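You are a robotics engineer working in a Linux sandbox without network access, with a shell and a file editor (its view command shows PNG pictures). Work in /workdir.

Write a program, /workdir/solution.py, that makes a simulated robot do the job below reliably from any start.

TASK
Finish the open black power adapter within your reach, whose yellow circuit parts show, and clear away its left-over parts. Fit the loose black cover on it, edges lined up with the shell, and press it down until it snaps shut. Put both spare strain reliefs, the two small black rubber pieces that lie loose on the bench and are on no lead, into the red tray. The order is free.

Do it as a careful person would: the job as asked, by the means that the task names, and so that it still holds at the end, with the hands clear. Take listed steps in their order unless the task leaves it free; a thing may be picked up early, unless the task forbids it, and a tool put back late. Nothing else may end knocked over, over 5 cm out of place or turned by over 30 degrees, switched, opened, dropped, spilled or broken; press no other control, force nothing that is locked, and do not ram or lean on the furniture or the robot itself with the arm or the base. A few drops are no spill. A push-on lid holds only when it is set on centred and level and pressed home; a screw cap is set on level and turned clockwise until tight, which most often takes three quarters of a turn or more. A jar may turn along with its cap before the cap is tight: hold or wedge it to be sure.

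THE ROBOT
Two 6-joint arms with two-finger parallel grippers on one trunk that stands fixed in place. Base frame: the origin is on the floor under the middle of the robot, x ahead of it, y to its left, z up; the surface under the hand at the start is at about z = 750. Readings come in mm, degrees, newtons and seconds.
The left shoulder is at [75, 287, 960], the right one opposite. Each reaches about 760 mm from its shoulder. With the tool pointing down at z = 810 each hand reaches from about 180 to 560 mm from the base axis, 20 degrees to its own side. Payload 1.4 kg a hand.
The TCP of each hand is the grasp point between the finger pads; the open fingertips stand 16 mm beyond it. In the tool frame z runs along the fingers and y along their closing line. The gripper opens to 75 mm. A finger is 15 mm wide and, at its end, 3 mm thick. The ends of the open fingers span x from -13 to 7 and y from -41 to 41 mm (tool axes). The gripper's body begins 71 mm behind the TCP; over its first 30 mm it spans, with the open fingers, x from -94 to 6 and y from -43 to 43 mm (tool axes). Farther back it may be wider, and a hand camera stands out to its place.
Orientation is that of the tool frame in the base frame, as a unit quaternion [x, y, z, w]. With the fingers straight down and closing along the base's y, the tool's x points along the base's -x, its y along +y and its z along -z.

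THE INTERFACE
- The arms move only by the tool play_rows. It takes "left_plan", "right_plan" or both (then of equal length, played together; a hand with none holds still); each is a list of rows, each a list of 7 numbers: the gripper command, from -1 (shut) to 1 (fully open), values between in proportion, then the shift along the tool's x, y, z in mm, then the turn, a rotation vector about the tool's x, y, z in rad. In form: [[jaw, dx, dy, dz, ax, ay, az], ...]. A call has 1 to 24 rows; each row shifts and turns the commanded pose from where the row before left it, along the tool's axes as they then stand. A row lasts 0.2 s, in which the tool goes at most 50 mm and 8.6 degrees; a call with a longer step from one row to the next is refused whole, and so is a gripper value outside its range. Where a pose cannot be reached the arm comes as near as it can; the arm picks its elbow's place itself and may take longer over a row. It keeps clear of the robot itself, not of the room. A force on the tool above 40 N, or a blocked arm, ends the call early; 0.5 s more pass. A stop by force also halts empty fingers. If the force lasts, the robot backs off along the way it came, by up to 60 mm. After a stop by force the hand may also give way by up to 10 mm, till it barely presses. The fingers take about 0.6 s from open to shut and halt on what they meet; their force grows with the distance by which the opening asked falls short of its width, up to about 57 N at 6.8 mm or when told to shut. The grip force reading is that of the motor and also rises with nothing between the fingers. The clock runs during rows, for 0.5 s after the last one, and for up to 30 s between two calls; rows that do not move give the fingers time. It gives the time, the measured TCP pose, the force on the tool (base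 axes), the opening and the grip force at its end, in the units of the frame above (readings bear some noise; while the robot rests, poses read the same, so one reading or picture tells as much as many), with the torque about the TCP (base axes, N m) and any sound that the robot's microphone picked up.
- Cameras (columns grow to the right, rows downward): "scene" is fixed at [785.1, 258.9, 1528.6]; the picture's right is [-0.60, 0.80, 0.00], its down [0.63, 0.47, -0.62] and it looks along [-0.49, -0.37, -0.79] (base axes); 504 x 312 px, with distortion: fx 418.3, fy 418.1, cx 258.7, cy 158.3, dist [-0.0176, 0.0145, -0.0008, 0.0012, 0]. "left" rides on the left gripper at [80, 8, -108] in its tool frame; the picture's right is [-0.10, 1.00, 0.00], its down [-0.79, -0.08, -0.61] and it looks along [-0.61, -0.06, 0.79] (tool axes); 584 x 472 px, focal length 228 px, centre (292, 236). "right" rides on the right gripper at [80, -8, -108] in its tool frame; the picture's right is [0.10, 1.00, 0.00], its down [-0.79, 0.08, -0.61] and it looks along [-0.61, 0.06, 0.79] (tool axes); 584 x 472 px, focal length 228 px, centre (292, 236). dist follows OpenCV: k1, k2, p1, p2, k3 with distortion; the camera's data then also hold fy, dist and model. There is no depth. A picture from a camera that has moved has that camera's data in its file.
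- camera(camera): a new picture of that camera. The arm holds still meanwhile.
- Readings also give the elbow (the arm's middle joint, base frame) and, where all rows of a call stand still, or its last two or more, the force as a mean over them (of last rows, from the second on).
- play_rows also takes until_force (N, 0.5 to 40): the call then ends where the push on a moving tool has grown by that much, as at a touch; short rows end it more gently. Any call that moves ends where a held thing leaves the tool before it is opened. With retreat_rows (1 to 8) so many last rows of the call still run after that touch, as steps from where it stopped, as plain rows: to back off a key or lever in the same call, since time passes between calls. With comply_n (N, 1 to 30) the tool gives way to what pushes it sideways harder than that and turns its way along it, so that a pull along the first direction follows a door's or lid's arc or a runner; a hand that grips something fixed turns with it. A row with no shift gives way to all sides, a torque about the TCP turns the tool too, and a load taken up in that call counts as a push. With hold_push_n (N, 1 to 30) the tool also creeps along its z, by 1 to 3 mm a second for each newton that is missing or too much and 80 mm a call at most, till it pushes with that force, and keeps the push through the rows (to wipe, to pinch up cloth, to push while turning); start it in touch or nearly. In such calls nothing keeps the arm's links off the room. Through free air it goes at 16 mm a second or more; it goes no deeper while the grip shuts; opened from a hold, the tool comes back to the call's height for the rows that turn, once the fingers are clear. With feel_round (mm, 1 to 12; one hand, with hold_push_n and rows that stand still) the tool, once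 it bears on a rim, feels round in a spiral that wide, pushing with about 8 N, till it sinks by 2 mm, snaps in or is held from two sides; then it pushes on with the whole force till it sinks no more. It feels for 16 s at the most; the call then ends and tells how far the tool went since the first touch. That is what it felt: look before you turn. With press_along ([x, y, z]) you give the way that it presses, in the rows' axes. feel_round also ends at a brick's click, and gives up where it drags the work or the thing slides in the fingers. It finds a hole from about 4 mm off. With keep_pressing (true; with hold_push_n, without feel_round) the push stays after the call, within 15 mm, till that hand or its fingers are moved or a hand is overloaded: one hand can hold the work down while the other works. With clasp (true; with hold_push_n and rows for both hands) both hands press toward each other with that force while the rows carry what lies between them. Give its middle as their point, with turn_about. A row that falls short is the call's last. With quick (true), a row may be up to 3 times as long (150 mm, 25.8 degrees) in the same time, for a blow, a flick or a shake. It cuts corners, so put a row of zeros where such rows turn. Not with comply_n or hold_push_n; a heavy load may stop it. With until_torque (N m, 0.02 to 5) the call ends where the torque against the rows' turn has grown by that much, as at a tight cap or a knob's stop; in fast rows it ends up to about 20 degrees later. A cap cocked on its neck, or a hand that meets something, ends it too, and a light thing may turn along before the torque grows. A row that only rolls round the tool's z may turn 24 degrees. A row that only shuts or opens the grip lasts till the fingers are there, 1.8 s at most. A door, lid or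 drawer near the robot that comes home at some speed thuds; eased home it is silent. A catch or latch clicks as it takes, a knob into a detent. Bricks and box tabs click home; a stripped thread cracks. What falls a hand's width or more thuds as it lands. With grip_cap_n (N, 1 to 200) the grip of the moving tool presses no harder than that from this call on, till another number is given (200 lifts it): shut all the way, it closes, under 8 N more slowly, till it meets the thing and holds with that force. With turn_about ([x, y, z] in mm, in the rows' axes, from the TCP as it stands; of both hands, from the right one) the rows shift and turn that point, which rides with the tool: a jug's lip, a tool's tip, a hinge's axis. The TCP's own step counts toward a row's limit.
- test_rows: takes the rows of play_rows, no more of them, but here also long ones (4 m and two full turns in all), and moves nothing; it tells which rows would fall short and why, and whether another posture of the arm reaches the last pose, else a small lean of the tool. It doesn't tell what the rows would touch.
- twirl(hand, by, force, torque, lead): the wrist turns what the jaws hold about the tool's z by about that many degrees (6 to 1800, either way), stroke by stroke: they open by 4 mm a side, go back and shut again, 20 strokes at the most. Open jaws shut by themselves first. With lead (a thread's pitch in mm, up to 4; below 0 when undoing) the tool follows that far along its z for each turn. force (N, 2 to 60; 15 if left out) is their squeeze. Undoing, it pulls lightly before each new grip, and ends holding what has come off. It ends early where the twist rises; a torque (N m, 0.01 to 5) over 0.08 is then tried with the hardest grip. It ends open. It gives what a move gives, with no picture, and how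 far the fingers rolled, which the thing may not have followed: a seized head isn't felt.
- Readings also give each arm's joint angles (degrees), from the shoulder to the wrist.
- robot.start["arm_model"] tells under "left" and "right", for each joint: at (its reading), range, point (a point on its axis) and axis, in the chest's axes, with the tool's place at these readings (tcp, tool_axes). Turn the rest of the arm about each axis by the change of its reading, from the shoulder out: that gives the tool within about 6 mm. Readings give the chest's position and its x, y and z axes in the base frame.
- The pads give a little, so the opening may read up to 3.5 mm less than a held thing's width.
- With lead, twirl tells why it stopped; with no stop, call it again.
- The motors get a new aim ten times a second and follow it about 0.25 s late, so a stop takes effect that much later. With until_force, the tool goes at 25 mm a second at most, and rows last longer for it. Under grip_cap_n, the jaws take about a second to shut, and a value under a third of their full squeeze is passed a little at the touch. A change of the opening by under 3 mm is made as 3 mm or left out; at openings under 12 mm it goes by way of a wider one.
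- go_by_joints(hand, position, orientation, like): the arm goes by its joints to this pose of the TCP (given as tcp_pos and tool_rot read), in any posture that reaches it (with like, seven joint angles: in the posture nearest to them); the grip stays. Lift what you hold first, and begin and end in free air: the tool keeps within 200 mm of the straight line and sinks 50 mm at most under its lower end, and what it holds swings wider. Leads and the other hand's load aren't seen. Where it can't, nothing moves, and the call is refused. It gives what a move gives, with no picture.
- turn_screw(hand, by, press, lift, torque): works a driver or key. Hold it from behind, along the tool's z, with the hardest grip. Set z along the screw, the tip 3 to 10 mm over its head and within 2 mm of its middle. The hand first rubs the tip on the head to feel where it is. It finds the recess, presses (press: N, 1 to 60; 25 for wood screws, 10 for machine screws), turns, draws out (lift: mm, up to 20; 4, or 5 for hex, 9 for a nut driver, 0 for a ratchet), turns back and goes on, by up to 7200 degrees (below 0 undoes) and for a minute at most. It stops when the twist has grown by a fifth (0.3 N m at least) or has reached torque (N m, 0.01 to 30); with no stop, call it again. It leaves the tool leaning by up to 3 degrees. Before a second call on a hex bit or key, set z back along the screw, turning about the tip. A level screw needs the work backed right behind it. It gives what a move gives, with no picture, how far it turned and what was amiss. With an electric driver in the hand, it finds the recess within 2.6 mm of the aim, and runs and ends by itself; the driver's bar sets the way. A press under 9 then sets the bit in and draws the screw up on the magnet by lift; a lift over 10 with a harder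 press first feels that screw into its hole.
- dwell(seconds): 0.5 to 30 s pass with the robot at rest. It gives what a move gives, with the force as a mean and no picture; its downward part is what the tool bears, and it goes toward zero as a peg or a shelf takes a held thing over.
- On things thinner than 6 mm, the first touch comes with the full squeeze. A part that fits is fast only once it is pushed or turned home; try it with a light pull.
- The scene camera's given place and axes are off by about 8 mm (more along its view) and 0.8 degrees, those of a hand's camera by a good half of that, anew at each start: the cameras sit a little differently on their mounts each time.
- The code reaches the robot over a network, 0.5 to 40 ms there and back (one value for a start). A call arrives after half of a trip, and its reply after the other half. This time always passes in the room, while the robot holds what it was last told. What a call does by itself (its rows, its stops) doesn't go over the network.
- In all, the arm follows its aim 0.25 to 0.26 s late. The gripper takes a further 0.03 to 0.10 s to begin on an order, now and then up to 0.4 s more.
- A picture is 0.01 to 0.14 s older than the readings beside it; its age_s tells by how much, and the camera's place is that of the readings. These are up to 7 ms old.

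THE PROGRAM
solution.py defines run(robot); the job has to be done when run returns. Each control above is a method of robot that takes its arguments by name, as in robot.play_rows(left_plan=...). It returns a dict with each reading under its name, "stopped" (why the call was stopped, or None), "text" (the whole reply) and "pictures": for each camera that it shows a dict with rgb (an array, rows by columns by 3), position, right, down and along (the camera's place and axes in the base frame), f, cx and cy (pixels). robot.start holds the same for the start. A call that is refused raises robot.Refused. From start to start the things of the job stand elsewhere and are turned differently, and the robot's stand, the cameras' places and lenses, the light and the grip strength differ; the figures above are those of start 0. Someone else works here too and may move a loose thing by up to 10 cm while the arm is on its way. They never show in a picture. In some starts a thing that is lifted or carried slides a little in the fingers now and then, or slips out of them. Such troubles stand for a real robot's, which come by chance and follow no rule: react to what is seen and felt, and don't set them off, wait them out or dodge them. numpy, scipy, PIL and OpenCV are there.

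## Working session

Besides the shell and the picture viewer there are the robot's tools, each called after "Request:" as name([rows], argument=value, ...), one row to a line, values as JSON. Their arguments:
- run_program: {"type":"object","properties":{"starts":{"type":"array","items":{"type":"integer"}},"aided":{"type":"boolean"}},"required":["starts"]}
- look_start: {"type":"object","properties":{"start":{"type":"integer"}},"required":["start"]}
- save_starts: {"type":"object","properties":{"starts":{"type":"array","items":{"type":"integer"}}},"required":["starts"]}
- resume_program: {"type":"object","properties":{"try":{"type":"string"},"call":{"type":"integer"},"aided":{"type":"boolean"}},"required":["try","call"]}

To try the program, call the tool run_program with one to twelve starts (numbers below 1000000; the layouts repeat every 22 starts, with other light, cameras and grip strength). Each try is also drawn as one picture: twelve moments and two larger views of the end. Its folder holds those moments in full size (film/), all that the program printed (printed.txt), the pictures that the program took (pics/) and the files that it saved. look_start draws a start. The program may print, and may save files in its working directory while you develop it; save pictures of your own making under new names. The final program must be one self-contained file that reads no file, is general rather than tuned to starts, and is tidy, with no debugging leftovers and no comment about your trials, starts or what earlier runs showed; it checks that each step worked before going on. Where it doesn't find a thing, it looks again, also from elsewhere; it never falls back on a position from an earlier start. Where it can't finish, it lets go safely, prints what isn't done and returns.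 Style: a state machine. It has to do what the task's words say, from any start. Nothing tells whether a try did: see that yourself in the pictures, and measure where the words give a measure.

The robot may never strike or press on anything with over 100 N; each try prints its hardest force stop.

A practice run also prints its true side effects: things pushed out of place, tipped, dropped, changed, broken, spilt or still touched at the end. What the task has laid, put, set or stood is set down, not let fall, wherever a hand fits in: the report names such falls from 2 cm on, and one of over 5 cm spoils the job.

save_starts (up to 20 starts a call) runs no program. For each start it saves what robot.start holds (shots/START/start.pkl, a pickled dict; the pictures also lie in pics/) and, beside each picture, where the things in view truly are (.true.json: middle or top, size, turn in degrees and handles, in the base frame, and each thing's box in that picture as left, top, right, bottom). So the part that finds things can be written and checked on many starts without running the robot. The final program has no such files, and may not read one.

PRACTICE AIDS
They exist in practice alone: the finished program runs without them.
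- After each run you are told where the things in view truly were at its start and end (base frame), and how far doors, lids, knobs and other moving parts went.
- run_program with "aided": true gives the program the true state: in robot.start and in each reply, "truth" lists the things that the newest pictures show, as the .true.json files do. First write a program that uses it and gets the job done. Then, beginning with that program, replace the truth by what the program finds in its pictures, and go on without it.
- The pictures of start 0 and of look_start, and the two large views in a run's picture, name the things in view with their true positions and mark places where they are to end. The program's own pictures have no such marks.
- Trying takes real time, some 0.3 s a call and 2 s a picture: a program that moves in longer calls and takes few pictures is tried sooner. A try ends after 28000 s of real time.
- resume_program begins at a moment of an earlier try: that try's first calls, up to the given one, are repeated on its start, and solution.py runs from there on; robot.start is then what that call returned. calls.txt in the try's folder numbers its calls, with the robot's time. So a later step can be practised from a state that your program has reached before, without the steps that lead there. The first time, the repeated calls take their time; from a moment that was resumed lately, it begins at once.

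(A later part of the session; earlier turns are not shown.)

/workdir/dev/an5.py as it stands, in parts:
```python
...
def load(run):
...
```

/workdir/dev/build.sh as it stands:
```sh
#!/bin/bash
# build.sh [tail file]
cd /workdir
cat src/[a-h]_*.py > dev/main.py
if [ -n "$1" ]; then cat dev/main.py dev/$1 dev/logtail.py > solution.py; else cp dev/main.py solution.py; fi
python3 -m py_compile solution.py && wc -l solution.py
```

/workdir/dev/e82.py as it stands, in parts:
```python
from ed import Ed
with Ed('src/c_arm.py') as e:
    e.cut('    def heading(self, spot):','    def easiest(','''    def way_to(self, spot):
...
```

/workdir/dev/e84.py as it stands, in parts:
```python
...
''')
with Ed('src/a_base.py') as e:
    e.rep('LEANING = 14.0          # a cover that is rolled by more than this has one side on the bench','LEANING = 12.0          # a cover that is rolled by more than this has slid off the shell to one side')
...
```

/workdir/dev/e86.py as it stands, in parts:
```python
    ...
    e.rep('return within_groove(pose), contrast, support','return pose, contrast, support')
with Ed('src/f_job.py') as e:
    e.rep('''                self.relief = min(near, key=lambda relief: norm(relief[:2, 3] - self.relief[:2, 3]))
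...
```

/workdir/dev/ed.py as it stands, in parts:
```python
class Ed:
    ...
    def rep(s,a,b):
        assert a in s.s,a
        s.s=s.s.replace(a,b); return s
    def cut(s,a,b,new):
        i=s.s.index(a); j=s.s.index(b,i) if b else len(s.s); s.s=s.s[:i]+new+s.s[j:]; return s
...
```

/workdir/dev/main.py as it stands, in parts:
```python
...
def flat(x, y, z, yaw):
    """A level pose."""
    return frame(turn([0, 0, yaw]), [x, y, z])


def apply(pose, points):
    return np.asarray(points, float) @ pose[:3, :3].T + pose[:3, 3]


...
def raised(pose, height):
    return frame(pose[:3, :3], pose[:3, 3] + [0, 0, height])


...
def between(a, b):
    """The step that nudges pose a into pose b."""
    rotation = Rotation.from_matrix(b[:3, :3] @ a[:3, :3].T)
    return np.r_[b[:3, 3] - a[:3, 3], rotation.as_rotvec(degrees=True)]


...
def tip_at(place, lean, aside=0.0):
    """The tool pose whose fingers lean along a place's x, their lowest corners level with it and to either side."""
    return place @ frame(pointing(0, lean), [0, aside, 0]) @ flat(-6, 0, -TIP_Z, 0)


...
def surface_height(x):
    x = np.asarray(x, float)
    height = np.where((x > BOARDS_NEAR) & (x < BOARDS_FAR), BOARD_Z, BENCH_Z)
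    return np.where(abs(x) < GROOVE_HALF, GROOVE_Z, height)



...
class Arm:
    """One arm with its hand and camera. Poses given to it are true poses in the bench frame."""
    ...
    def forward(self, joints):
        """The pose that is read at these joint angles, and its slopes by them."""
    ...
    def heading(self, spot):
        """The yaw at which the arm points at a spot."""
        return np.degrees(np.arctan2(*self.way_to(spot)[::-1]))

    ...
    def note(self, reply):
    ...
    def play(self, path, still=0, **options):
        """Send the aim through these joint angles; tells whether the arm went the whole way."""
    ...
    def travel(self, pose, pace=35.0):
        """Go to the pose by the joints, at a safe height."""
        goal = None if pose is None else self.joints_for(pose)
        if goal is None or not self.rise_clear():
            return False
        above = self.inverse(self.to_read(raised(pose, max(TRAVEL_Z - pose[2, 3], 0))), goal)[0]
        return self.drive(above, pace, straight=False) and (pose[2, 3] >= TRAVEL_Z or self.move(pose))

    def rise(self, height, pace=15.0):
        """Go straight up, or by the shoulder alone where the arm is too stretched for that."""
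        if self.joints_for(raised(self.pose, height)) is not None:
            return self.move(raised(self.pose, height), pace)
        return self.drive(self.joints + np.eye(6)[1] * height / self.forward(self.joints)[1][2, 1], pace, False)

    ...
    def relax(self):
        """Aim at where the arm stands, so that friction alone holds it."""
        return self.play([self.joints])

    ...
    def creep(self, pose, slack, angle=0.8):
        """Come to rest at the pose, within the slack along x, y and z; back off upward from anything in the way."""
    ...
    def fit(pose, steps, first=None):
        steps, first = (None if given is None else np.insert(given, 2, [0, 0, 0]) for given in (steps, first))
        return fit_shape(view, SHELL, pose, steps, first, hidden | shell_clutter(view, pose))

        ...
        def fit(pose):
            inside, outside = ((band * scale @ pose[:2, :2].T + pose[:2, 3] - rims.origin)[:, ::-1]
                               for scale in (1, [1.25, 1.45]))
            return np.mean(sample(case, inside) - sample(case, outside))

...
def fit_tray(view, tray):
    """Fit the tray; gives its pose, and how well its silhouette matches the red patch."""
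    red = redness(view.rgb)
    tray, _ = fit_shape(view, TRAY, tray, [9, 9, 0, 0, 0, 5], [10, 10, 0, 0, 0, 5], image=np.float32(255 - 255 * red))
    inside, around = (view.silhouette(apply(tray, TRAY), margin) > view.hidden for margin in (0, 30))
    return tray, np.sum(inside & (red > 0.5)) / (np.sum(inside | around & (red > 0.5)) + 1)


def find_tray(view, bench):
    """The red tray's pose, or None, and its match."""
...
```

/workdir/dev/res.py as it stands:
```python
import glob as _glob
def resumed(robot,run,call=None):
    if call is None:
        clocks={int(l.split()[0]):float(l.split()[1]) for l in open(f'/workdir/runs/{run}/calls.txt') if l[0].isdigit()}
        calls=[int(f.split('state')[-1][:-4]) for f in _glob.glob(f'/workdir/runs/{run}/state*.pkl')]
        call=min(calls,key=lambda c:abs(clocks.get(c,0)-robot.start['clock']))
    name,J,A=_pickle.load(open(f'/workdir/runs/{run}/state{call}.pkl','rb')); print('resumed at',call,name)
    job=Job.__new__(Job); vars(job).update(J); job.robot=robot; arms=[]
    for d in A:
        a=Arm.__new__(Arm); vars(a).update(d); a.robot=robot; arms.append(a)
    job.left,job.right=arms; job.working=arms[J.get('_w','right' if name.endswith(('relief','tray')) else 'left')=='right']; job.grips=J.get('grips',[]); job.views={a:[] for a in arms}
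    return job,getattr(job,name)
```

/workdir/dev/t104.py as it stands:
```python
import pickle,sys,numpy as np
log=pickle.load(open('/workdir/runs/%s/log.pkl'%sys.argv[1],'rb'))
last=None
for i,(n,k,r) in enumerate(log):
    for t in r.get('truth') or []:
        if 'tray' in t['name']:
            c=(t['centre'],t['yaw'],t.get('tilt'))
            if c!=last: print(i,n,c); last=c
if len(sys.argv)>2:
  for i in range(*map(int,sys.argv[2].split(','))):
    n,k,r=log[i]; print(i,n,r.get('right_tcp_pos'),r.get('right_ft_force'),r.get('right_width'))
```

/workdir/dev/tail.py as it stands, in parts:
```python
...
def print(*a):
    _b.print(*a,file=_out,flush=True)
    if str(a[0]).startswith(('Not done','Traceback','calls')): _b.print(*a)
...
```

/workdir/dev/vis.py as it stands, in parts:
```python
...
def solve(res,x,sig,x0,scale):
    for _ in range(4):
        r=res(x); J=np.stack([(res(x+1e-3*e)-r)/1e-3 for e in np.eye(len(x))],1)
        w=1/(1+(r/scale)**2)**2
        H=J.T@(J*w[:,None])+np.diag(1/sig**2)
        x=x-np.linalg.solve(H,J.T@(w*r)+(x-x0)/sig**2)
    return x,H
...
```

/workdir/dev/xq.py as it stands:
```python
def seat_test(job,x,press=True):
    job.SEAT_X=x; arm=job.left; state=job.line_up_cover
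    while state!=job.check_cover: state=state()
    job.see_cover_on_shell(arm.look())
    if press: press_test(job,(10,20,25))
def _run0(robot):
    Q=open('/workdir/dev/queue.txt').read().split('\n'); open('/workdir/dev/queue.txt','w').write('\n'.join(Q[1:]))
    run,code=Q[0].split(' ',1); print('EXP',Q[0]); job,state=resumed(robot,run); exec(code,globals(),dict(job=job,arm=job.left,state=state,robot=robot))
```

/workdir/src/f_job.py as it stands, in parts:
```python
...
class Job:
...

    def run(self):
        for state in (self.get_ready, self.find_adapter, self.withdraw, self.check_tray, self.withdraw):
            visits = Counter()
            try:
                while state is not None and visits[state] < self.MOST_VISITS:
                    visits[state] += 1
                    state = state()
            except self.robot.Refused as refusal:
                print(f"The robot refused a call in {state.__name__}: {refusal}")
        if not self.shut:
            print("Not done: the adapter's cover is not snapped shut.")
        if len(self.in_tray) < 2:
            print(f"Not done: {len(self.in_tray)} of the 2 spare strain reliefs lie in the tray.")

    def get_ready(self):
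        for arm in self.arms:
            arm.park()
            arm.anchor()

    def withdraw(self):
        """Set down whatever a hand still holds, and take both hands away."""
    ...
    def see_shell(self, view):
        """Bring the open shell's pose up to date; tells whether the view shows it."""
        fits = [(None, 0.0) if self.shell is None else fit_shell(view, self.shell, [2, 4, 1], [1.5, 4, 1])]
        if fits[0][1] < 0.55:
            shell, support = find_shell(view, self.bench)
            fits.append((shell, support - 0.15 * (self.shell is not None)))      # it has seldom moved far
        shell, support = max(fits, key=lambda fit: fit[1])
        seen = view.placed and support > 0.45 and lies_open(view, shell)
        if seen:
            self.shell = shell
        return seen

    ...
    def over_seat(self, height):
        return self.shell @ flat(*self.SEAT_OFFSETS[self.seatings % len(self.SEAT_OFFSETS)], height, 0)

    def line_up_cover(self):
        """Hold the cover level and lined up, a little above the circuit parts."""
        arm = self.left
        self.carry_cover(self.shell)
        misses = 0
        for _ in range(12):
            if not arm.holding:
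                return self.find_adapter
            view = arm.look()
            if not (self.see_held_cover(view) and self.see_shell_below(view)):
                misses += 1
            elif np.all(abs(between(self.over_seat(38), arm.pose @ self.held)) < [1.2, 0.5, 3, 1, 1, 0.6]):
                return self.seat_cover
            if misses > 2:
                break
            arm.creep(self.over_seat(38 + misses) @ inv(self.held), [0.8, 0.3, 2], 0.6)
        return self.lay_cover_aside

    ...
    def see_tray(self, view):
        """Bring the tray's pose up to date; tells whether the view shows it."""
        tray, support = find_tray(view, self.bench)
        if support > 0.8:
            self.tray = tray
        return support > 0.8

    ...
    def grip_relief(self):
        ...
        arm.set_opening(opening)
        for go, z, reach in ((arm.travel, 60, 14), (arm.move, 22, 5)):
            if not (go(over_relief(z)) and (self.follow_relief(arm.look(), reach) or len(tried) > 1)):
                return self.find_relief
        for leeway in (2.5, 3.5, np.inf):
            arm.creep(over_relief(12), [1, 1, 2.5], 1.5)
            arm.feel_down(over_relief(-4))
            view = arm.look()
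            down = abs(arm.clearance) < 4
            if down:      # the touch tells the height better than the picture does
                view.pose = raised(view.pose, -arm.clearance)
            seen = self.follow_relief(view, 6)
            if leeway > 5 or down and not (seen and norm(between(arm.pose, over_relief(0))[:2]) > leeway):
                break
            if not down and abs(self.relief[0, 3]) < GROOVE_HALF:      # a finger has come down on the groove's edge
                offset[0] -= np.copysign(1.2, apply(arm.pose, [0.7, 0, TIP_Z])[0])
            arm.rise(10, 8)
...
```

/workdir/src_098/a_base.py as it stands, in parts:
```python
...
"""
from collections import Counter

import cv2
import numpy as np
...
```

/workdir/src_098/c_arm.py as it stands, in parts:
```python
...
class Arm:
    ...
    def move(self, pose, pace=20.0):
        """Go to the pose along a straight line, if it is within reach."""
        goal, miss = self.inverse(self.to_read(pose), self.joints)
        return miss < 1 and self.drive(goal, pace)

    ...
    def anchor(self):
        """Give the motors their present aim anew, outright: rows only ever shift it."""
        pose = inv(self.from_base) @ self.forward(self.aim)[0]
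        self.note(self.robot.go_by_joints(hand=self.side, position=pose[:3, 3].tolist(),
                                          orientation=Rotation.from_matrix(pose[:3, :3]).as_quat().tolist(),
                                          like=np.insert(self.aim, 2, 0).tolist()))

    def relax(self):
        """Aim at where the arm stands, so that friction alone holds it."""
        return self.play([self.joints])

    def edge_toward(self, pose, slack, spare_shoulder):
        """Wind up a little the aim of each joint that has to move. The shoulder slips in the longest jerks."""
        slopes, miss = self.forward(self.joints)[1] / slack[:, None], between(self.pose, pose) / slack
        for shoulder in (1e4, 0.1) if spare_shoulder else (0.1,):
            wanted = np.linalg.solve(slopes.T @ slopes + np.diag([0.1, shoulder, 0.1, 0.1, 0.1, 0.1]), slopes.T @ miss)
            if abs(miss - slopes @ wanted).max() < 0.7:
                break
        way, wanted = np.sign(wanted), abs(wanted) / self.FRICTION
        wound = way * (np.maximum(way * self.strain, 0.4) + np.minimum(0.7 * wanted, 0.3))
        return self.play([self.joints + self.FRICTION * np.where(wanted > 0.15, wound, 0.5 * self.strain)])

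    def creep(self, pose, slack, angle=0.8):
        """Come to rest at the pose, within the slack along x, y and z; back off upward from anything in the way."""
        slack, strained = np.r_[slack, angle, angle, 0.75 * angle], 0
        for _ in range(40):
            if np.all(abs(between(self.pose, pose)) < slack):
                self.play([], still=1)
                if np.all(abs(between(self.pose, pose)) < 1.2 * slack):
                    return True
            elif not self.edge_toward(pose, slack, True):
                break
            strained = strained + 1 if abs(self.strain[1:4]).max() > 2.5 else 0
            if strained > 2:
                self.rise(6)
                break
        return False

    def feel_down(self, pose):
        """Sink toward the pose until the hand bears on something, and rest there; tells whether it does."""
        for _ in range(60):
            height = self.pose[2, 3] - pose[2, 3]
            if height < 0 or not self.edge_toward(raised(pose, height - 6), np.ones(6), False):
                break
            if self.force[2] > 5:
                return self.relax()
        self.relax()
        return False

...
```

```bash
cd /workdir/dev; cat > e87.py <<'E'
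from ed import Ed
with Ed('src/f_job.py') as e:
    e.rep('''        tray, support = find_tray(view, self.bench)
        if support''','''        fits = [find_tray(view, self.bench)] + ([] if self.tray is None else [fit_tray(view, self.tray)])
        tray, support = max(fits, key=lambda fit: fit[1])
        if support''')
E
python3 e87.py; ./build.sh trace.py; python3 t104.py 099_start278 55,101 | tail -46 | cut -c1-70
```

```text
1999 solution.py
55 play_rows [290.3, -109.1, 776.9] [-0.8, -1.9, 0.3] 26.0
56 play_rows [290.4, -109.1, 777.0] [0.0, -1.1, -0.5] 26.0
57 play_rows [291.5, -108.4, 776.3] [-2.4, -0.8, 1.9] 26.0
58 play_rows [291.0, -108.6, 775.0] [-1.6, -2.6, 1.6] 26.0
59 play_rows [291.5, -107.9, 773.5] [-2.4, -2.1, 0.8] 26.0
60 play_rows [292.5, -107.2, 771.9] [-1.5, -1.7, 0.8] 26.0
61 play_rows [292.9, -107.1, 770.4] [-2.3, -1.9, 1.6] 26.0
62 play_rows [292.7, -107.3, 767.6] [-1.5, -2.7, -0.2] 26.0
63 play_rows [292.9, -107.0, 766.6] [0.8, 0.1, 0.8] 26.0
64 play_rows [292.8, -107.2, 766.0] [-0.1, -1.0, 3.4] 26.0
65 play_rows [292.8, -107.4, 765.9] [-0.3, 0.4, 5.0] 26.0
66 play_rows [292.7, -107.2, 765.9] [0.8, 0.9, 4.7] 26.0
67 play_rows [292.8, -107.3, 765.8] [-0.4, -1.2, 6.6] 26.0
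68 play_rows [293.3, -107.6, 766.2] [0.9, 1.5, 0.3] 26.0
69 camera None None None
70 play_rows [293.9, -107.9, 777.8] [-2.2, -2.4, -1.1] 26.0
71 play_rows [292.1, -110.1, 777.5] [2.8, 1.9, -1.5] 26.0
72 play_rows [292.0, -110.3, 777.5] [1.6, 2.2, -1.1] 26.0
73 play_rows [291.9, -110.1, 776.7] [-1.7, -0.6, 0.8] 26.0
74 play_rows [292.2, -109.9, 775.0] [-0.6, 0.6, 2.0] 26.0
75 play_rows [291.6, -109.9, 773.0] [-1.1, -0.3, 2.4] 26.0
76 play_rows [290.2, -111.4, 769.0] [-2.9, -1.9, 1.0] 26.0
77 play_rows [289.3, -112.0, 767.6] [-1.6, -2.0, 2.7] 26.0
78 play_rows [289.1, -113.1, 765.9] [-2.7, -1.8, 2.1] 26.0
79 play_rows [289.1, -113.0, 765.9] [-2.1, -0.6, 3.2] 26.0
80 play_rows [288.7, -112.0, 766.0] [-1.5, -1.4, 4.3] 26.0
81 play_rows [288.9, -112.3, 765.9] [-2.6, -1.0, 5.8] 26.0
82 play_rows [288.7, -112.8, 766.4] [1.7, 1.7, -1.1] 26.0
83 camera None None None
84 play_rows [289.0, -112.5, 777.7] [2.9, 1.6, -3.4] 26.0
85 play_rows [289.3, -112.4, 777.9] [0.7, 0.8, -0.7] 26.0
86 play_rows [289.5, -112.4, 777.8] [-1.4, 0.1, -0.5] 26.0
87 play_rows [290.2, -111.4, 777.9] [1.2, 2.6, -2.2] 26.0
88 play_rows [290.9, -111.1, 776.6] [1.6, 1.3, -0.7] 26.0
89 play_rows [290.8, -111.2, 776.6] [-0.1, 0.4, 0.1] 26.0
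90 play_rows [288.9, -113.6, 774.5] [-3.3, -2.5, 1.1] 26.0
91 play_rows [287.6, -113.9, 772.3] [-1.7, -1.3, 1.5] 26.0
92 play_rows [285.7, -116.5, 768.7] [-3.9, -3.8, 1.9] 26.0
93 play_rows [284.9, -116.6, 767.3] [-2.5, -1.9, 0.8] 26.0
94 play_rows [284.8, -116.2, 766.2] [-2.4, -2.4, 3.1] 26.0
95 play_rows [285.0, -116.7, 766.3] [-1.5, -1.9, 2.7] 26.0
96 play_rows [285.2, -116.6, 766.1] [-2.6, -1.3, 3.7] 25.8
97 play_rows [285.2, -116.5, 766.1] [-2.0, -1.1, 6.0] 26.0
98 play_rows [285.3, -116.6, 766.7] [1.4, 2.2, 0.4] 26.0
99 camera None None None
100 play_rows [285.4, -116.2, 766.7] [0.8, 1.7, -0.2] 8.4
```

```bash
cd /workdir; for r in runs/09[4578]_*; do echo $(basename $r) $(grep -h "bottom\|plan lean" $r/trace.txt | sed 's/.*plan lean \([0-9]*\) open \([0-9]*\).*/| L\1 o\2:/; s/.*clear \([-0-9.]*\) in hand /c\1/'); done
```

```text
094_start264 | L0 o26: c1.1[6.5 0.6] | L0 o26: c3.4[5.4 2.9] c2.8[ 7.5 -1.8]
094_start265 | L15 o26: c0.5[2.8 0.9] | L0 o26: c-0.8[7.4 2.4]
094_start266 | L4 o26: c0.5[1.1 0.8] | L0 o26: c-0.1[7.1 1.4]
094_start267 | L0 o26: c0.8[6.2 0.1] | L0 o26: c1.0[-0.3 0.5] c1.0[ 9.5 -1.5] c1.1[ 7.5 -0. ]
094_start268 | L4 o26: c1.3[ 1.8 -1.2] | L0 o26: c-4.6[ 8.3 -1.5] | L0 o26: c3.5[1.1 1.6] c3.4[ 2.7 -0.6]
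094_start269 | L20 o26: c-0.4[ 4. -1.] | L15 o26: c1.2[ 1.1 -0.1]
094_start270 | L0 o36: c1.9[5.8 1.2] | L0 o26: c-5.2[7.4 2.4] | L0 o26: c0.7[1.4 1.8] c0.8[1.8 1.3]
094_start271 | L20 o26: c-4.7[3. 0.4] c-5.6[5.5 6.2] c-6.3[14.9 5.6] | L20 o26: c-5.5[-1.1 -0.3] c-6.5[9.4 5.6] c-5.8[17.3 7.1] | L20 o36: c-1.9[5.9 0.4] | L0 o26: c1.6[6.4 2.8] c1.8[ 9.1 -0.9]
094_start272 | L0 o26: c1.9[2.7 0.5]
094_start273 | L0 o26: c1.4[3.2 0.9] | L0 o26: c0.9[ 4.2 -1. ]
094_start274 | L0 o26: c0.8[ 8.6 -1. ] | L0 o26: c-3.6[11.6 0.2] c-3.5[11. 8.3] c-3.6[7.6 6.8] | L0 o26: c1.6[9.1 2.8] c0.8[ 9.3 -1.1]
094_start275 | L29 o23: c2.2[-4.7 -2.7] c2.1[ 2.7 -2.5] | L0 o26: c-0.8[ 3.2 -0.7]
095_start265 | L15 o26: c1.0[ 1.5 -0.7] | L0 o26: c1.3[ 4.6 -1.7]
095_start276 | L4 o26: c1.2[7.1 0.8] | L0 o37: c8.1[7.4 4.8] c8.2[8.7 1.8] | L0 o37: c8.2[7.9 7. ] c8.2[7.8 2.1] | L0 o37: c-1.7[5.9 3.2] c4.8[ 5.1 -7.6] c-1.6[7.8 4.4]
097_start287 | L15 o26: c0.8[0.9 1. ] | L0 o26: c1.2[3.4 1.4]
097_start298 | L5 o26: c1.6[4.5 0.6] c1.6[10.9 2.1] c1.6[12.1 2.2] | L0 o37: c3.6[-2.8 -0.2] c3.8[-0.3 -1.9]
098_start277 | L9 o26: c1.6[ 3.1 -0.3] c1.6[6.9 0. ] | L4 o26: c1.1[1.2 2. ] c1.1[0.4 2.6] c1.0[3.4 0.3]
098_start278 | L0 o26: c0.8[ 3.8 -0.7]
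098_start279 | L0 o26: c-0.1[ 7.7 -2.7] c-0.8[5.2 1.8] | L0 o37: c7.4[ 6.8 -1.1] c2.8[ 8.9 -0.8]
098_start280 | L9 o26: c1.0[ 5.4 -0.8] | L0 o36: c1.1[7.2 1. ]
098_start281 | L20 o26: c1.4[ 2.1 -1.3] | L0 o26: c-0.1[3.9 1.8]
098_start282 | L4 o26: c1.8[ 0.9 -0.6] c1.0[ 4.6 -0.3] | L0 o26: c-0.2[7. 0.]
098_start283 | L0 o26: c3.8[1.7 2.9] c4.5[ 5.5 -1.5] c5.0[ 5. -1.2] | L0 o26: c-1.3[ 9.6 -0.4] | L0 o26: c-2.3[ 5.1 -2.7] c-2.3[ 4.9 -6.1] c-2.5[ 5.4 -6.8]
098_start284 | L9 o23: c1.2[ 1.4 -1.7] | L0 o26: c-0.9[1.5 0.2] | L0 o26: c0.1[7.2 3.1] c0.1[ 9.1 -5.2] c0.1[6.6 5.5]
098_start285 | L0 o26: c0.7[ 5. -0.8] c0.8[ 8.9 -0.8] | L0 o26: c1.1[ 0.6 -2.3] c1.6[5. 3.2]
```

```bash
cd /workdir/dev; cat > xf.py <<'E'
def edge2(self, pose, slack, prop, base=0.4, top=0.3):
    slopes, miss = self.forward(self.joints)[1] / slack[:, None], between(self.pose, pose) / slack
    wanted = np.linalg.solve(slopes.T @ slopes + 0.1*np.eye(6), slopes.T @ miss)
    way, wanted = np.sign(wanted), abs(wanted) / self.FRICTION
    inc = wanted*min(0.7, top/wanted[1:4].max()) if prop else 0.7*wanted
    wound = way * (np.maximum(way * self.strain, base) + np.minimum(inc, top))
    return self.play([self.joints + self.FRICTION * np.where(wanted > 0.15, wound, 0.5 * self.strain)])
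def fd2(self, pose, ahead, prop, base=0.4):
    worst=0
    for n in range(60):
        height = self.pose[2, 3] - pose[2, 3]
        worst=max(worst,norm(between(self.pose,pose)[:2]))
        if height < 0 or not edge2(self, raised(pose, height - ahead), np.ones(6), prop, base): break
        if self.force[2] > 5: break
    self.relax()
    return n,norm(between(self.pose,pose)[:2]),worst
def fd_test(job,arm,spots,variants,reps=2):
    R={}
    for x,y,lean,dyaw in spots:
        pose=tip_at(flat(x,y,surface_height(x)+18,arm.heading((x,y))+dyaw),lean)
        if not arm.travel(raised(pose,30)): print('no',x,y); continue
        for k in range(reps):
            for v in variants:
                arm.creep(raised(pose,12),[1,1,2.5],1.5)
                R.setdefault(v,[]).append(fd2(arm,pose,*v)); arm.rise(10,8)
    for v in R: print(v,np.mean(R[v],axis=0),np.array(R[v])[:,2])
E
cat trace.py res.py xf.py xq.py > tail.py; ./build.sh tail.py; echo '098_start278 fd_test(job,job.right,[(-116,-274,0,0),(-116,-120,0,60),(35,-212,0,-50),(35,-110,10,0)],[(6,0),(3,0),(2,0),(6,1),(3,1),(3,1,0.7)])' > queue.txt
```

```text
2045 solution.py
```

Request:
resume_program(try="098_start278", call=207)

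```text
start 278: the program ran to its end; ended at 1075 s after 1130 calls; force stops 0; side effects: spare relief is still touched; picture: runs/100_start278/film.png
truly, at the start (base frame, mm): closed power adapter middle [489.0, -57.0, 772.0], turned -133.0 degrees; spare strain relief middle [292.0, -112.0, 754.0], turned -8.0 degrees; red reject tray middle [656.0, -150.0, 775.0], turned -133.0 degrees; spare strain relief middle [440.0, -171.0, 760.0], turned -17.0 degrees; white rag middle [220.0, -202.0, 762.0], its own corners [[306.0, -182.0, 760.0], [252.0, -208.0, 753.0], [191.0, -297.0, 758.0], [138.0, -111.0, 742.0]], 49% lying open; output lead middle [420.0, 28.0, 756.0]; strain relief middle [435.0, -29.0, 773.0], turned -133.0 degrees; white rag middle [366.0, -435.0, 764.0], its own corners [[446.0, -399.0, 755.0], [387.0, -423.0, 751.0], [265.0, -493.0, 753.0], [365.0, -313.0, 751.0]], 40% lying open; coiled lead middle [471.0, 109.0, 755.0], turned 47.0 degrees; plug lead middle [496.0, 155.0, 752.0]; adapter cover middle [559.0, 7.0, 765.0], turned -135.0 degrees; barrel plug middle [547.0, 189.0, 755.0], turned -135.0 degrees
truly, at the end (base frame, mm): closed power adapter middle [499.0, -53.0, 772.0], turned -122.0 degrees; spare strain relief middle [292.0, -112.0, 754.0], turned -8.0 degrees; red reject tray middle [701.0, -87.0, 775.0], turned -132.0 degrees; spare strain relief middle [518.0, -100.0, 810.0], turned -66.0 degrees; adapter cover middle [499.0, -53.0, 784.0], turned -122.0 degrees; strain relief middle [441.0, -36.0, 774.0], turned -127.0 degrees; output lead middle [424.0, 24.0, 757.0]; coiled lead middle [471.0, 109.0, 755.0], turned 47.0 degrees; plug lead middle [496.0, 155.0, 752.0]; aluminium profile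 middle [707.0, -311.0, 770.0], turned -133.0 degrees; barrel plug middle [547.0, 189.0, 755.0], turned -135.0 degrees; white rag middle [220.0, -202.0, 762.0], its own corners [[306.0, -182.0, 760.0], [252.0, -208.0, 753.0], [191.0, -297.0, 758.0], [138.0, -111.0, 742.0]], 49% lying open; desk fan middle [449.0, 578.0, 879.0], turned 130.0 degrees; desk fan cord middle [260.0, 665.0, 727.0]; white rag middle [366.0, -435.0, 764.0], its own corners [[446.0, -399.0, 755.0], [387.0, -423.0, 751.0], [265.0, -493.0, 753.0], [365.0, -313.0, 751.0]], 40% lying open; desk fan plug middle [167.0, 808.0, 800.0], turned 45.0 degrees
calls 1131 pictures 0
```

```bash
cd /workdir; grep -v "^\[" runs/100_start278/trace.txt | cut -c1-150 | tail -12
```

```text
  creep failed [  3.3   4.4 -14.    0.4  -0.2  -0.1] F-1.6
  creep failed [  3.3   3.4 -12.8   0.1  -0.1  -0.1] F-2.7
  creep failed [ -0.4  -3.5 -16.1  -1.1   0.5  -0.1] F-1.8
  creep failed [  2.5   1.7 -13.3  -0.1   0.1   0. ] F-2.6
  creep failed [  1.8  -1.1 -13.1  -0.8   0.2  -0.2] F-2.5
(6, 0) [5.5 3.9 4.3] [5.7 8.1 1.6 4.1 1.2 6.9 3.3 3.1]
(3, 0) [7.6 3.3 4.6] [3.8 5.  2.4 3.2 2.6 4.8 9.4 5.5]
(2, 0) [11.8  1.7  3.9] [3.2 3.4 1.8 3.2 1.3 4.5 9.3 4.7]
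(6, 1) [11.5  1.2  2.5] [1.2 1.5 1.4 2.6 3.9 2.1 3.6 3.5]
(3, 1) [13.1  1.1  1.8] [1.4 1.9 1.2 1.1 1.2 1.6 3.  3. ]
(3, 1, 0.7) [5.1 2.3 3. ] [5.4 2.5 2.2 2.2 2.7 2.7 4.6 2.1]
calls 1131 pictures 0
```

```bash
cd /workdir/dev; cat > e87.py <<'E'
from ed import Ed
with Ed('src/c_arm.py') as e:
    e.cut('    def edge_toward(','    def creep(','''    def edge_toward(self, pose, slack, in_step=False):
        """Wind up a little the aim of each joint that has to move.

        In step, the joints keep the hand on a straight way; else the shoulder, which jerks most, is spared if it can be.
        """
        slopes, miss = self.forward(self.joints)[1] / slack[:, None], between(self.pose, pose) / slack
        for shoulder in (0.1,) if in_step else (1e4, 0.1):
            wanted = np.linalg.solve(slopes.T @ slopes + np.diag([0.1, shoulder, 0.1, 0.1, 0.1, 0.1]), slopes.T @ miss)
            if abs(miss - slopes @ wanted).max() < 0.7:
                break
        way, wanted = np.sign(wanted), abs(wanted) / self.FRICTION
        gain = 0.3 / max(0.43, *wanted[1:4]) if in_step else 0.7
        wound = way * (np.maximum(way * self.strain, 0.4) + np.minimum(gain * wanted, 0.3))
        return self.play([self.joints + self.FRICTION * np.where(wanted > 0.15, wound, 0.5 * self.strain)])

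''')
    e.rep('self.edge_toward(pose, slack, True)','self.edge_toward(pose, slack)')
    e.rep('self.edge_toward(raised(pose, height - 6), np.ones(6), False)','self.edge_toward(raised(pose, height - 3.5), np.ones(6), in_step=True)')
    e.rep('for _ in range(60):','for _ in range(80):')
E
python3 e87.py; ./build.sh trace.py; W=190 ./tr.sh 098_start283 100 | awk '/check_tray/{f=1} f' | head -60; cat t98.py | head -30
```

```text
2003 solution.py
== check_tray #155
  tray (146.2 63.4 750.0 y89.0) has []
== find_relief #160
  relief True (51.0 -73.0 760.0 y-13.4) right
== grip_relief #168
  plan lean 0 open 26 skew -180
  refit (50.3 -74.3 760.0 y-12.6) c48 s0.84
  refit (50.4 -73.5 760.0 y-13.3) c50 s0.90
  feel True tip z 759.6
  refit (52.3 -74.4 760.0 y-11.8) c36 s0.76
  #197 bottom True clear 3.8 in hand [1.7 2.9]
  feel True tip z 759.9
  refit (50.2 -74.0 760.0 y-12.2) c47 s0.91
  #219 bottom True clear 4.5 in hand [ 5.5 -1.5]
  feel True tip z 760.8
  refit (50.2 -74.1 760.0 y-12.6) c51 s1.00
  #232 bottom True clear 5.0 in hand [ 5.  -1.2]
  grip 9.0
== place_relief #234
  tray (146.5 61.5 750.0 y89.1) has []
  tray (147.5 59.4 750.0 y88.9) has []
  feel True tip z 759.2
== check_tray #252
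  tray (146.5 63.3 750.0 y89.0) has [[-27, -4]]
== find_relief #256
  relief True (-107.2 75.4 754.0 y-63.3) left
== grip_relief #261
  plan lean 0 open 26 skew 0
  refit (-106.2 79.5 754.0 y-59.5) c48 s0.60
  refit (-106.1 78.9 754.0 y-59.5) c45 s0.69
  feel True tip z 748.9
  refit (-106.1 76.7 754.0 y-60.4) c47 s0.74
  #291 bottom True clear -1.3 in hand [ 9.6 -0.4]
  grip 9.0
== hand_over #293
  feel False tip z 754.5
== find_relief #307
  relief True (-32.7 -37.7 760.0 y-4.4) right
== grip_relief #313
  plan lean 0 open 26 skew -180
  refit (-33.3 -39.7 760.0 y-0.4) c54 s0.82
  refit (-32.8 -40.0 760.0 y1.1) c51 s0.66
  feel True tip z 754.5
  refit (-34.1 -39.8 760.0 y0.2) c42 s0.74
  #334 bottom True clear -2.3 in hand [ 5.1 -2.7]
  feel True tip z 754.3
  refit (-33.9 -40.0 760.0 y0.0) c39 s0.82
  #350 bottom True clear -2.3 in hand [ 4.9 -6.1]
  feel True tip z 753.8
  refit (-34.1 -39.5 760.0 y-2.4) c35 s0.65
  #368 bottom True clear -2.5 in hand [ 5.4 -6.8]
  grip 9.3
== place_relief #370
  tray (146.6 60.4 750.0 y89.1) has [[-27, -3]]
  tray (146.6 61.8 750.0 y89.2) has [[-29, -3]]
  feel False tip z 756.3
== check_tray #386
  tray (146.6 61.0 750.0 y89.1) has [[-53, 18], [-28, -3]]
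calls 393 pictures 46
from off import *
ims=[];lab=[]
for a in sys.argv[1:]:
    run,cs=a.split(':'); W={v.call:v for v in load_views(run)}
    for c in cs.split(','):
        v=W[int(c)]; cov=v.tool@v.held
        im,sl=zoom(v,np.r_[apply(cov,box((-56,0),(-36,36),(0,20))),apply(v.shell,box([-62],(-34,34),(0,17)))],3,1.8,4); draw(im,v,COVER,cov,sc=3); draw(im,v,SHELL,v.shell,(0,255,0),sc=3); ims.append(im[sl]); lab.append(c)
        hid=v.silhouette(apply(cov,COVER),2); print(c,'cover %.2f'%fit_shape(v,COVER,cov,np.full(6,.01))[1],'shell %.2f'%fit_shell(v,v.shell,[.3,4,0],[0,4,0],hid)[1],rim_offset(v,v.shell),apply(inv(v.shell),v.pose[:3,3]),P(v.held))
mont(ims,'../view/m.png',3,1.0,lab)
```

```bash
cd /workdir/dev; cat > e87.py <<'E'
from ed import Ed
with Ed('src/f_job.py') as e:
    e.rep('down = abs(arm.clearance) < 4','down = arm.clearance < 5.5')
E
python3 e87.py; ./build.sh trace.py; cat > t106.py <<'E'
import pickle,sys,numpy as np
log=pickle.load(open('/workdir/runs/%s/log.pkl'%sys.argv[1],'rb')); lo,hi=map(int,sys.argv[2].split(','))
last=None
for i,(n,k,r) in list(enumerate(log))[lo:hi]:
    T={t['name']:t for t in r.get('truth') or []}; a=T.get('closed power adapter'); c=T.get('adapter cover')
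    if a:
        s=(a['centre'],a['yaw'],a.get('tilt'))
        if s!=last or n=='camera': print(i,n[:3],s,c and (c['centre'],c['yaw'],c['tilt']),r.get('left_ft_force')); last=s
E
python3 t106.py 098_start282 60,200 | cut -c1-130; grep "below" ../runs/098_start282/trace.txt | head -9; python3 t98.py 098_start282:122,152,166,172,194,265
```

```text
2003 solution.py
60 pla ([489.0, 14.0, 772.0], -133.0, 0) ([559.0, 78.0, 765.0], -135.0, 0) [1.9, -0.2, 0.0]
69 cam ([489.0, 14.0, 772.0], -133.0, 0) ([559.0, 77.0, 766.0], -135.0, 0) None
72 cam ([489.0, 14.0, 772.0], -133.0, 0) ([485.0, 16.0, 804.0], -133.0, 2) None
86 cam ([489.0, 14.0, 772.0], -133.0, 0) ([488.0, 14.0, 800.0], -133.0, 1) None
88 pla ([488.0, 14.0, 772.0], -133.0, 0) ([487.0, 15.0, 797.0], -133.0, 2) [-3.6, 2.6, 0.5]
114 cam ([488.0, 14.0, 772.0], -133.0, 0) ([489.0, 14.0, 802.0], -133.0, 4) None
122 cam ([488.0, 14.0, 772.0], -133.0, 0) ([488.0, 14.0, 800.0], -133.0, 4) None
138 pla ([488.0, 14.0, 772.0], -134.0, 0) ([490.0, 12.0, 790.0], -133.0, 3) [-3.7, 2.2, 0.8]
140 pla ([487.0, 15.0, 772.0], -134.0, 0) ([489.0, 13.0, 791.0], -133.0, 3) [-0.8, 0.6, -0.6]
150 pla ([486.0, 15.0, 772.0], -134.0, 0) ([488.0, 13.0, 789.0], -133.0, 3) [0.0, 0.7, -1.0]
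152 cam ([486.0, 15.0, 772.0], -134.0, 0) ([488.0, 13.0, 789.0], -133.0, 3) None
154 pla ([485.0, 16.0, 772.0], -134.0, 0) ([487.0, 14.0, 791.0], -133.0, 4) [4.7, -2.4, -2.2]
166 cam ([485.0, 16.0, 772.0], -134.0, 0) ([484.0, 16.0, 805.0], -135.0, 4) None
172 cam ([485.0, 16.0, 772.0], -134.0, 0) ([485.0, 16.0, 803.0], -135.0, 4) None
194 cam ([485.0, 16.0, 772.0], -134.0, 0) ([484.0, 16.0, 801.0], -137.0, 4) None
196 cam ([485.0, 16.0, 772.0], -134.0, 0) ([484.0, 16.0, 801.0], -137.0, 4) None
197 pla ([485.0, 16.0, 772.0], -135.0, 0) ([483.0, 16.0, 807.0], -137.0, 4) [-0.7, -0.2, -2.6]
  #72 below True rel [-3.6 -0.6 42.5 -0.1  0.4 -0.3] shell (-16.8 -0.3 754.6 y1.9)
  #86 below True rel [-0.2  0.  37.8 -0.2 -2.7  0.2] shell (-16.5 -0.0 754.2 y1.9)
  #114 below True rel [ 1.2  0.9 39.4 -0.1 -0.1  0.1] shell (-16.7 -1.0 753.8 y1.9)
  #122 below True rel [ 0.   0.2 37.6  0.1  0.   0.1] shell (-16.7 -0.6 753.8 y1.9)
  #152 below True rel [ 3.2  0.2 27.   0.  -0.5  1.9] shell (-19.1 -0.3 754.1 y-0.0)
  #166 below False rel [-1.5 -0.  42.7  0.2  0.2 -0. ] shell (-19.1 -0.3 754.1 y-0.0)
  #172 below True rel [ 0.7  1.8 41.   0.   0.   2.4] shell (-20.4 -1.9 753.6 y-2.4)
  #194 below False rel [-0.3  0.1 38.6  0.  -0.   0.1] shell (-20.4 -1.9 753.6 y-2.4)
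  #196 below False rel [-0.3  0.1 38.6  0.  -0.1  0.1] shell (-20.4 -1.9 753.6 y-2.4)
122 cover 0.32 shell 1.00 -2.4868995751603507e-14 [-118.1    8.3  116.7] [   2.    -0.3   25.3   -0.1 -154.1   -0.8]
152 cover 0.28 shell 0.46 -0.20000000000002416 [-115.8    4.6  104.9] [   2.    -0.3   25.3   -0.1 -154.1   -0.8]
166 cover 0.35 shell 0.36 -1.6000000000000192 [-119.4    8.3  122.2] [   2.    -0.3   25.3   -0.1 -154.1   -0.8]
172 cover 0.33 shell 0.49 -0.20000000000002416 [-117.7    5.2  120.1] [   2.    -0.3   25.3   -0.1 -154.1   -0.8]
194 cover 0.32 shell 0.48 -0.5000000000000231 [-118.6    8.3  117.5] [   2.    -0.3   25.3   -0.1 -154.1   -0.8]
265 cover 0.41 shell 0.49 0.19999999999997442 [-125.6    9.3   92.6] [   1.3   -0.2   24.4   -0.3 -148.8   -0.4]
```

View /workdir/view/m.png

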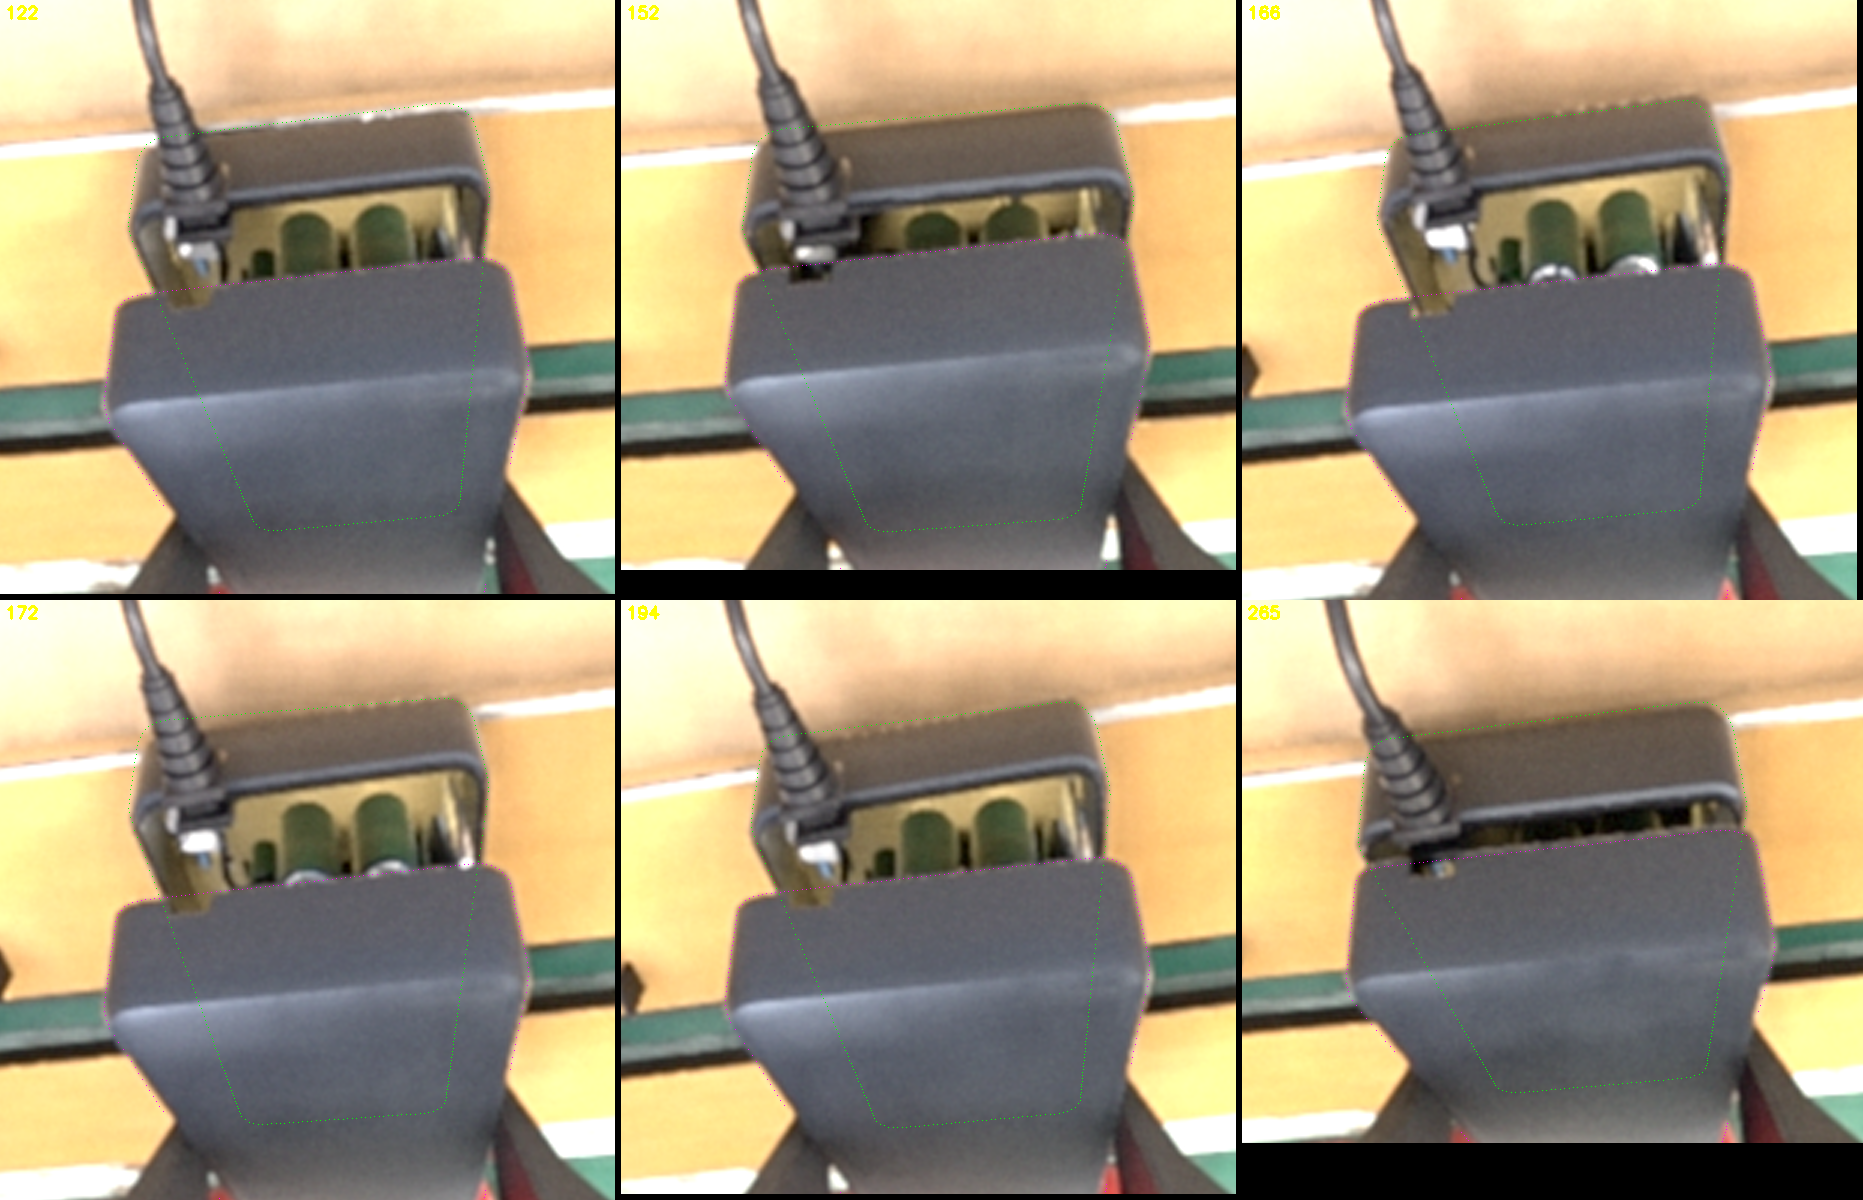

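```bash
cd /workdir/dev; cat > t107.py <<'E'
import pickle,sys,re,numpy as np
np.set_printoptions(precision=1,suppress=True,linewidth=200)
from main import *
run=sys.argv[1]
log=pickle.load(open('/workdir/runs/%s/log.pkl'%run,'rb'))
S=[(l.split()[1],int(l.split('#')[1])) for l in open('/workdir/runs/%s/trace.txt'%run) if l.startswith('==')]
for (n,a),(m,b) in zip(S,S[1:]):
    if n not in('seat_cover','line_up_cover'): continue
    _,J,A=pickle.load(open('/workdir/runs/%s/state%d.pkl'%(run,a),'rb'))
    class R: start=log[0][2]
    arm=Arm(R,'left'); vars(arm).update(A[0]); rel=[]; ad=[]
    for i in range(a+1,b+1):
        r=log[i][2]
        if 'left_tcp_pos' in r and r['left_width']<62:
            T={t['name']:t for t in r.get('truth') or []}; s=T.get('closed power adapter'); c=T.get('adapter cover')
            if n=='seat_cover':
                arm.note(r); rel.append(apply(inv(J['shell']),(arm.pose@J['held'])[:3,3]))
            elif s and c: rel.append([0,0,c['centre'][2]-765.5])
            if s: ad.append(s['centre'][:2]+[s['yaw']]+[c['tilt'] if c else 0])
    rel=np.array(rel); ad=np.array(ad)
    if n=='seat_cover':
        low=rel[rel[:,2]<34]
        print(run[-3:],'seat n',b-a,'x %.1f..%.1f y %.1f..%.1f zmin %.1f'%(low[:,0].min(),low[:,0].max(),low[:,1].min(),low[:,1].max(),low[:,2].min()),'adapter moved',(ad[-1]-ad[0])[:3],'tilt',ad[-1,3])
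    else: print(run[-3:],'line n',b-a,'zmin',rel[2:,2].min(),end=' | ')
E
for r in ../runs/09[78]_*; do python3 t107.py $(basename $r); done
```

```text
287 line n 12 zmin 37.5 | 287 seat n 18 x -2.2..1.7 y -0.3..1.9 zmin 25.6 adapter moved [0. 0. 0.] tilt 2.0
298 line n 33 zmin 36.5 | 298 seat n 26 x -1.6..0.6 y -0.4..1.4 zmin 24.8 adapter moved [0. 0. 0.] tilt 0.0
277 line n 50 zmin 34.5 | 277 seat n 33 x -2.5..0.4 y -1.5..0.5 zmin 24.9 adapter moved [0. 0. 0.] tilt 0.0
278 line n 14 zmin 35.5 | 278 seat n 26 x -2.8..-0.1 y -1.2..3.3 zmin 24.9 adapter moved [-1.  0.  0.] tilt 0.0
279 line n 10 zmin 37.5 | 279 seat n 19 x -2.8..0.3 y -0.3..1.0 zmin 25.5 adapter moved [0. 0. 0.] tilt 0.0
280 line n 49 zmin 34.5 | 280 seat n 30 x -3.0..0.5 y -1.4..1.4 zmin 25.5 adapter moved [0. 0. 0.] tilt 0.0
281 line n 14 zmin 37.5 | 281 seat n 56 x -2.3..3.0 y -0.6..2.7 zmin 23.5 adapter moved [0. 0. 0.] tilt 0.0
282 line n 53 zmin 26.5 | 282 seat n 30 x -2.0..3.0 y -0.6..1.3 zmin 26.6 adapter moved [-2.  1. -1.] tilt 3.0
282 line n 44 zmin 28.5 | 282 line n 14 zmin 36.5 | 282 seat n 20 x -1.4..0.8 y -0.2..1.5 zmin 25.6 adapter moved [0. 0. 0.] tilt 0.0
283 line n 12 zmin 36.5 | 283 seat n 9 x -1.6..0.5 y -0.4..0.1 zmin 26.2 adapter moved [0. 0. 0.] tilt 0.0
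284 line n 33 zmin 35.5 | 284 seat n 26 x -1.6..1.0 y -1.7..0.9 zmin 24.7 adapter moved [0. 0. 0.] tilt 0.0
285 line n 17 zmin 33.5 | 285 seat n 15 x -2.9..0.2 y -0.9..0.3 zmin 25.4 adapter moved [0. 0. 0.] tilt 0.0
```

```bash
cd /workdir/dev; cat > e87.py <<'E'
from ed import Ed
with Ed('src/c_arm.py') as e:
    e.cut('        pose = inv(self.from_base) @ self.forward(self.aim)[0]','    def relax','''        pose = inv(self.from_base) @ self.forward(self.aim)[0]
        with suppress(self.robot.Refused):      # the motors then keep the aim that they have
            self.note(self.robot.go_by_joints(hand=self.side, position=pose[:3, 3].tolist(),
                                              orientation=Rotation.from_matrix(pose[:3, :3]).as_quat().tolist(),
                                              like=np.insert(self.aim, 2, 0).tolist()))

''')
with Ed('src/a_base.py') as e:
    e.rep('from collections import Counter\n','from collections import Counter\nfrom contextlib import suppress\n')
with Ed('src/f_job.py') as e:
    e.cut('    def run(self):','        if not self.shut:','''    def run(self):
        for state in (self.get_ready, self.find_adapter, self.withdraw, self.check_tray, self.withdraw):
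            self.work_from(state)
''')
    e.rep('''    def get_ready(self):''','''    def work_from(self, first):
        """Go from state to state until one ends the work or comes round too often. After a fault, begin anew."""
        state, visits = first, Counter()
        while state is not None and visits[state] < self.MOST_VISITS:
            visits[state] += 1
            try:
                state = state()
            except Exception as fault:
                print(f"Fault in {state.__name__}: {fault!r}")
                visits[first] += self.MOST_VISITS // 4
                with suppress(Exception):
                    self.withdraw()
                state = first

    def get_ready(self):''')
    e.rep('self.over_seat(38','self.over_seat(40')
    e.rep('# it has seldom moved far','# the known place comes first')
E
python3 e87.py; ./build.sh; python3 - <<'E'
import re,ast
s=open('/workdir/solution.py').read()
t=ast.parse(s); names=set()
for n in ast.walk(t):
    if isinstance(n,(ast.FunctionDef,ast.ClassDef)): names.add(n.name)
    if isinstance(n,ast.Name) and isinstance(n.ctx,ast.Store): names.add(n.id)
    if isinstance(n,ast.Attribute) and isinstance(n.ctx,ast.Store): names.add(n.attr)
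    if isinstance(n,ast.arg): names.add(n.arg)
print([n for n in names if len(re.findall(r'\b'+n+r'\b',s))<2])
loads={n.attr for n in ast.walk(t) if isinstance(n,ast.Attribute) and isinstance(n.ctx,ast.Load)}
print({n.attr for n in ast.walk(t) if isinstance(n,ast.Attribute) and isinstance(n.ctx,ast.Store)}-loads)
for f in ast.walk(t):
    if isinstance(f,ast.FunctionDef):
        st={n.id for n in ast.walk(f) if isinstance(n,ast.Name) and isinstance(n.ctx,ast.Store)}|{a.arg for a in f.args.args}
        ld={n.id for n in ast.walk(f) if isinstance(n,ast.Name) and isinstance(n.ctx,ast.Load)}
        if st-ld-{'_','self'}: print(f.name,st-ld-{'_','self'})
for i,l in enumerate(s.split('\n')):
    if len(l)>120: print(i+1,len(l),l.strip()[:150])
E
```

```text
1887 solution.py
[]
set()
412 123 """Fit a dark convex thing by its outline; gives its pose and the share of its visible outline that lies on an edge."""
777 121 In step, the joints keep the hand on a straight way; else the shoulder, which jerks most, is spared if it can be.
1025 124 for aside, height, coarse in ((0, 19, [7, 4, 0.5, 0, 0, 1]), (0, 20, [2, 3, 1.5, 1, 2, 1]), (0, 24, [3, 4, 3, 5, 3, 2]),
1140 123 peaks = (dips == cv2.dilate(dips, disk(15))) & (dips > np.where(self.usual > 4.75, 0.3, 0.16) * 0.8 ** self.leeway)
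1181 124 for mask, margin, top in ((dark, 2, heights + 5), (opened(dark, 5), 2, heights + 11), (self.cloth, 3, heights + 12),
1259 121 """A tool pose on the tray's floor, clear of what lies there, or a little higher if the arm is too short; or None."""
1631 122 self.shell = self.shell_place = flat(*self.shell[:2, 3], ground_under(self.shell) - 1, yaw_of(self.shell))
1799 121 view = self.look_at(self.picker(), self.relief[:2, 3] - [np.copysign(aside, self.relief[0, 3]), 0], distance)
```

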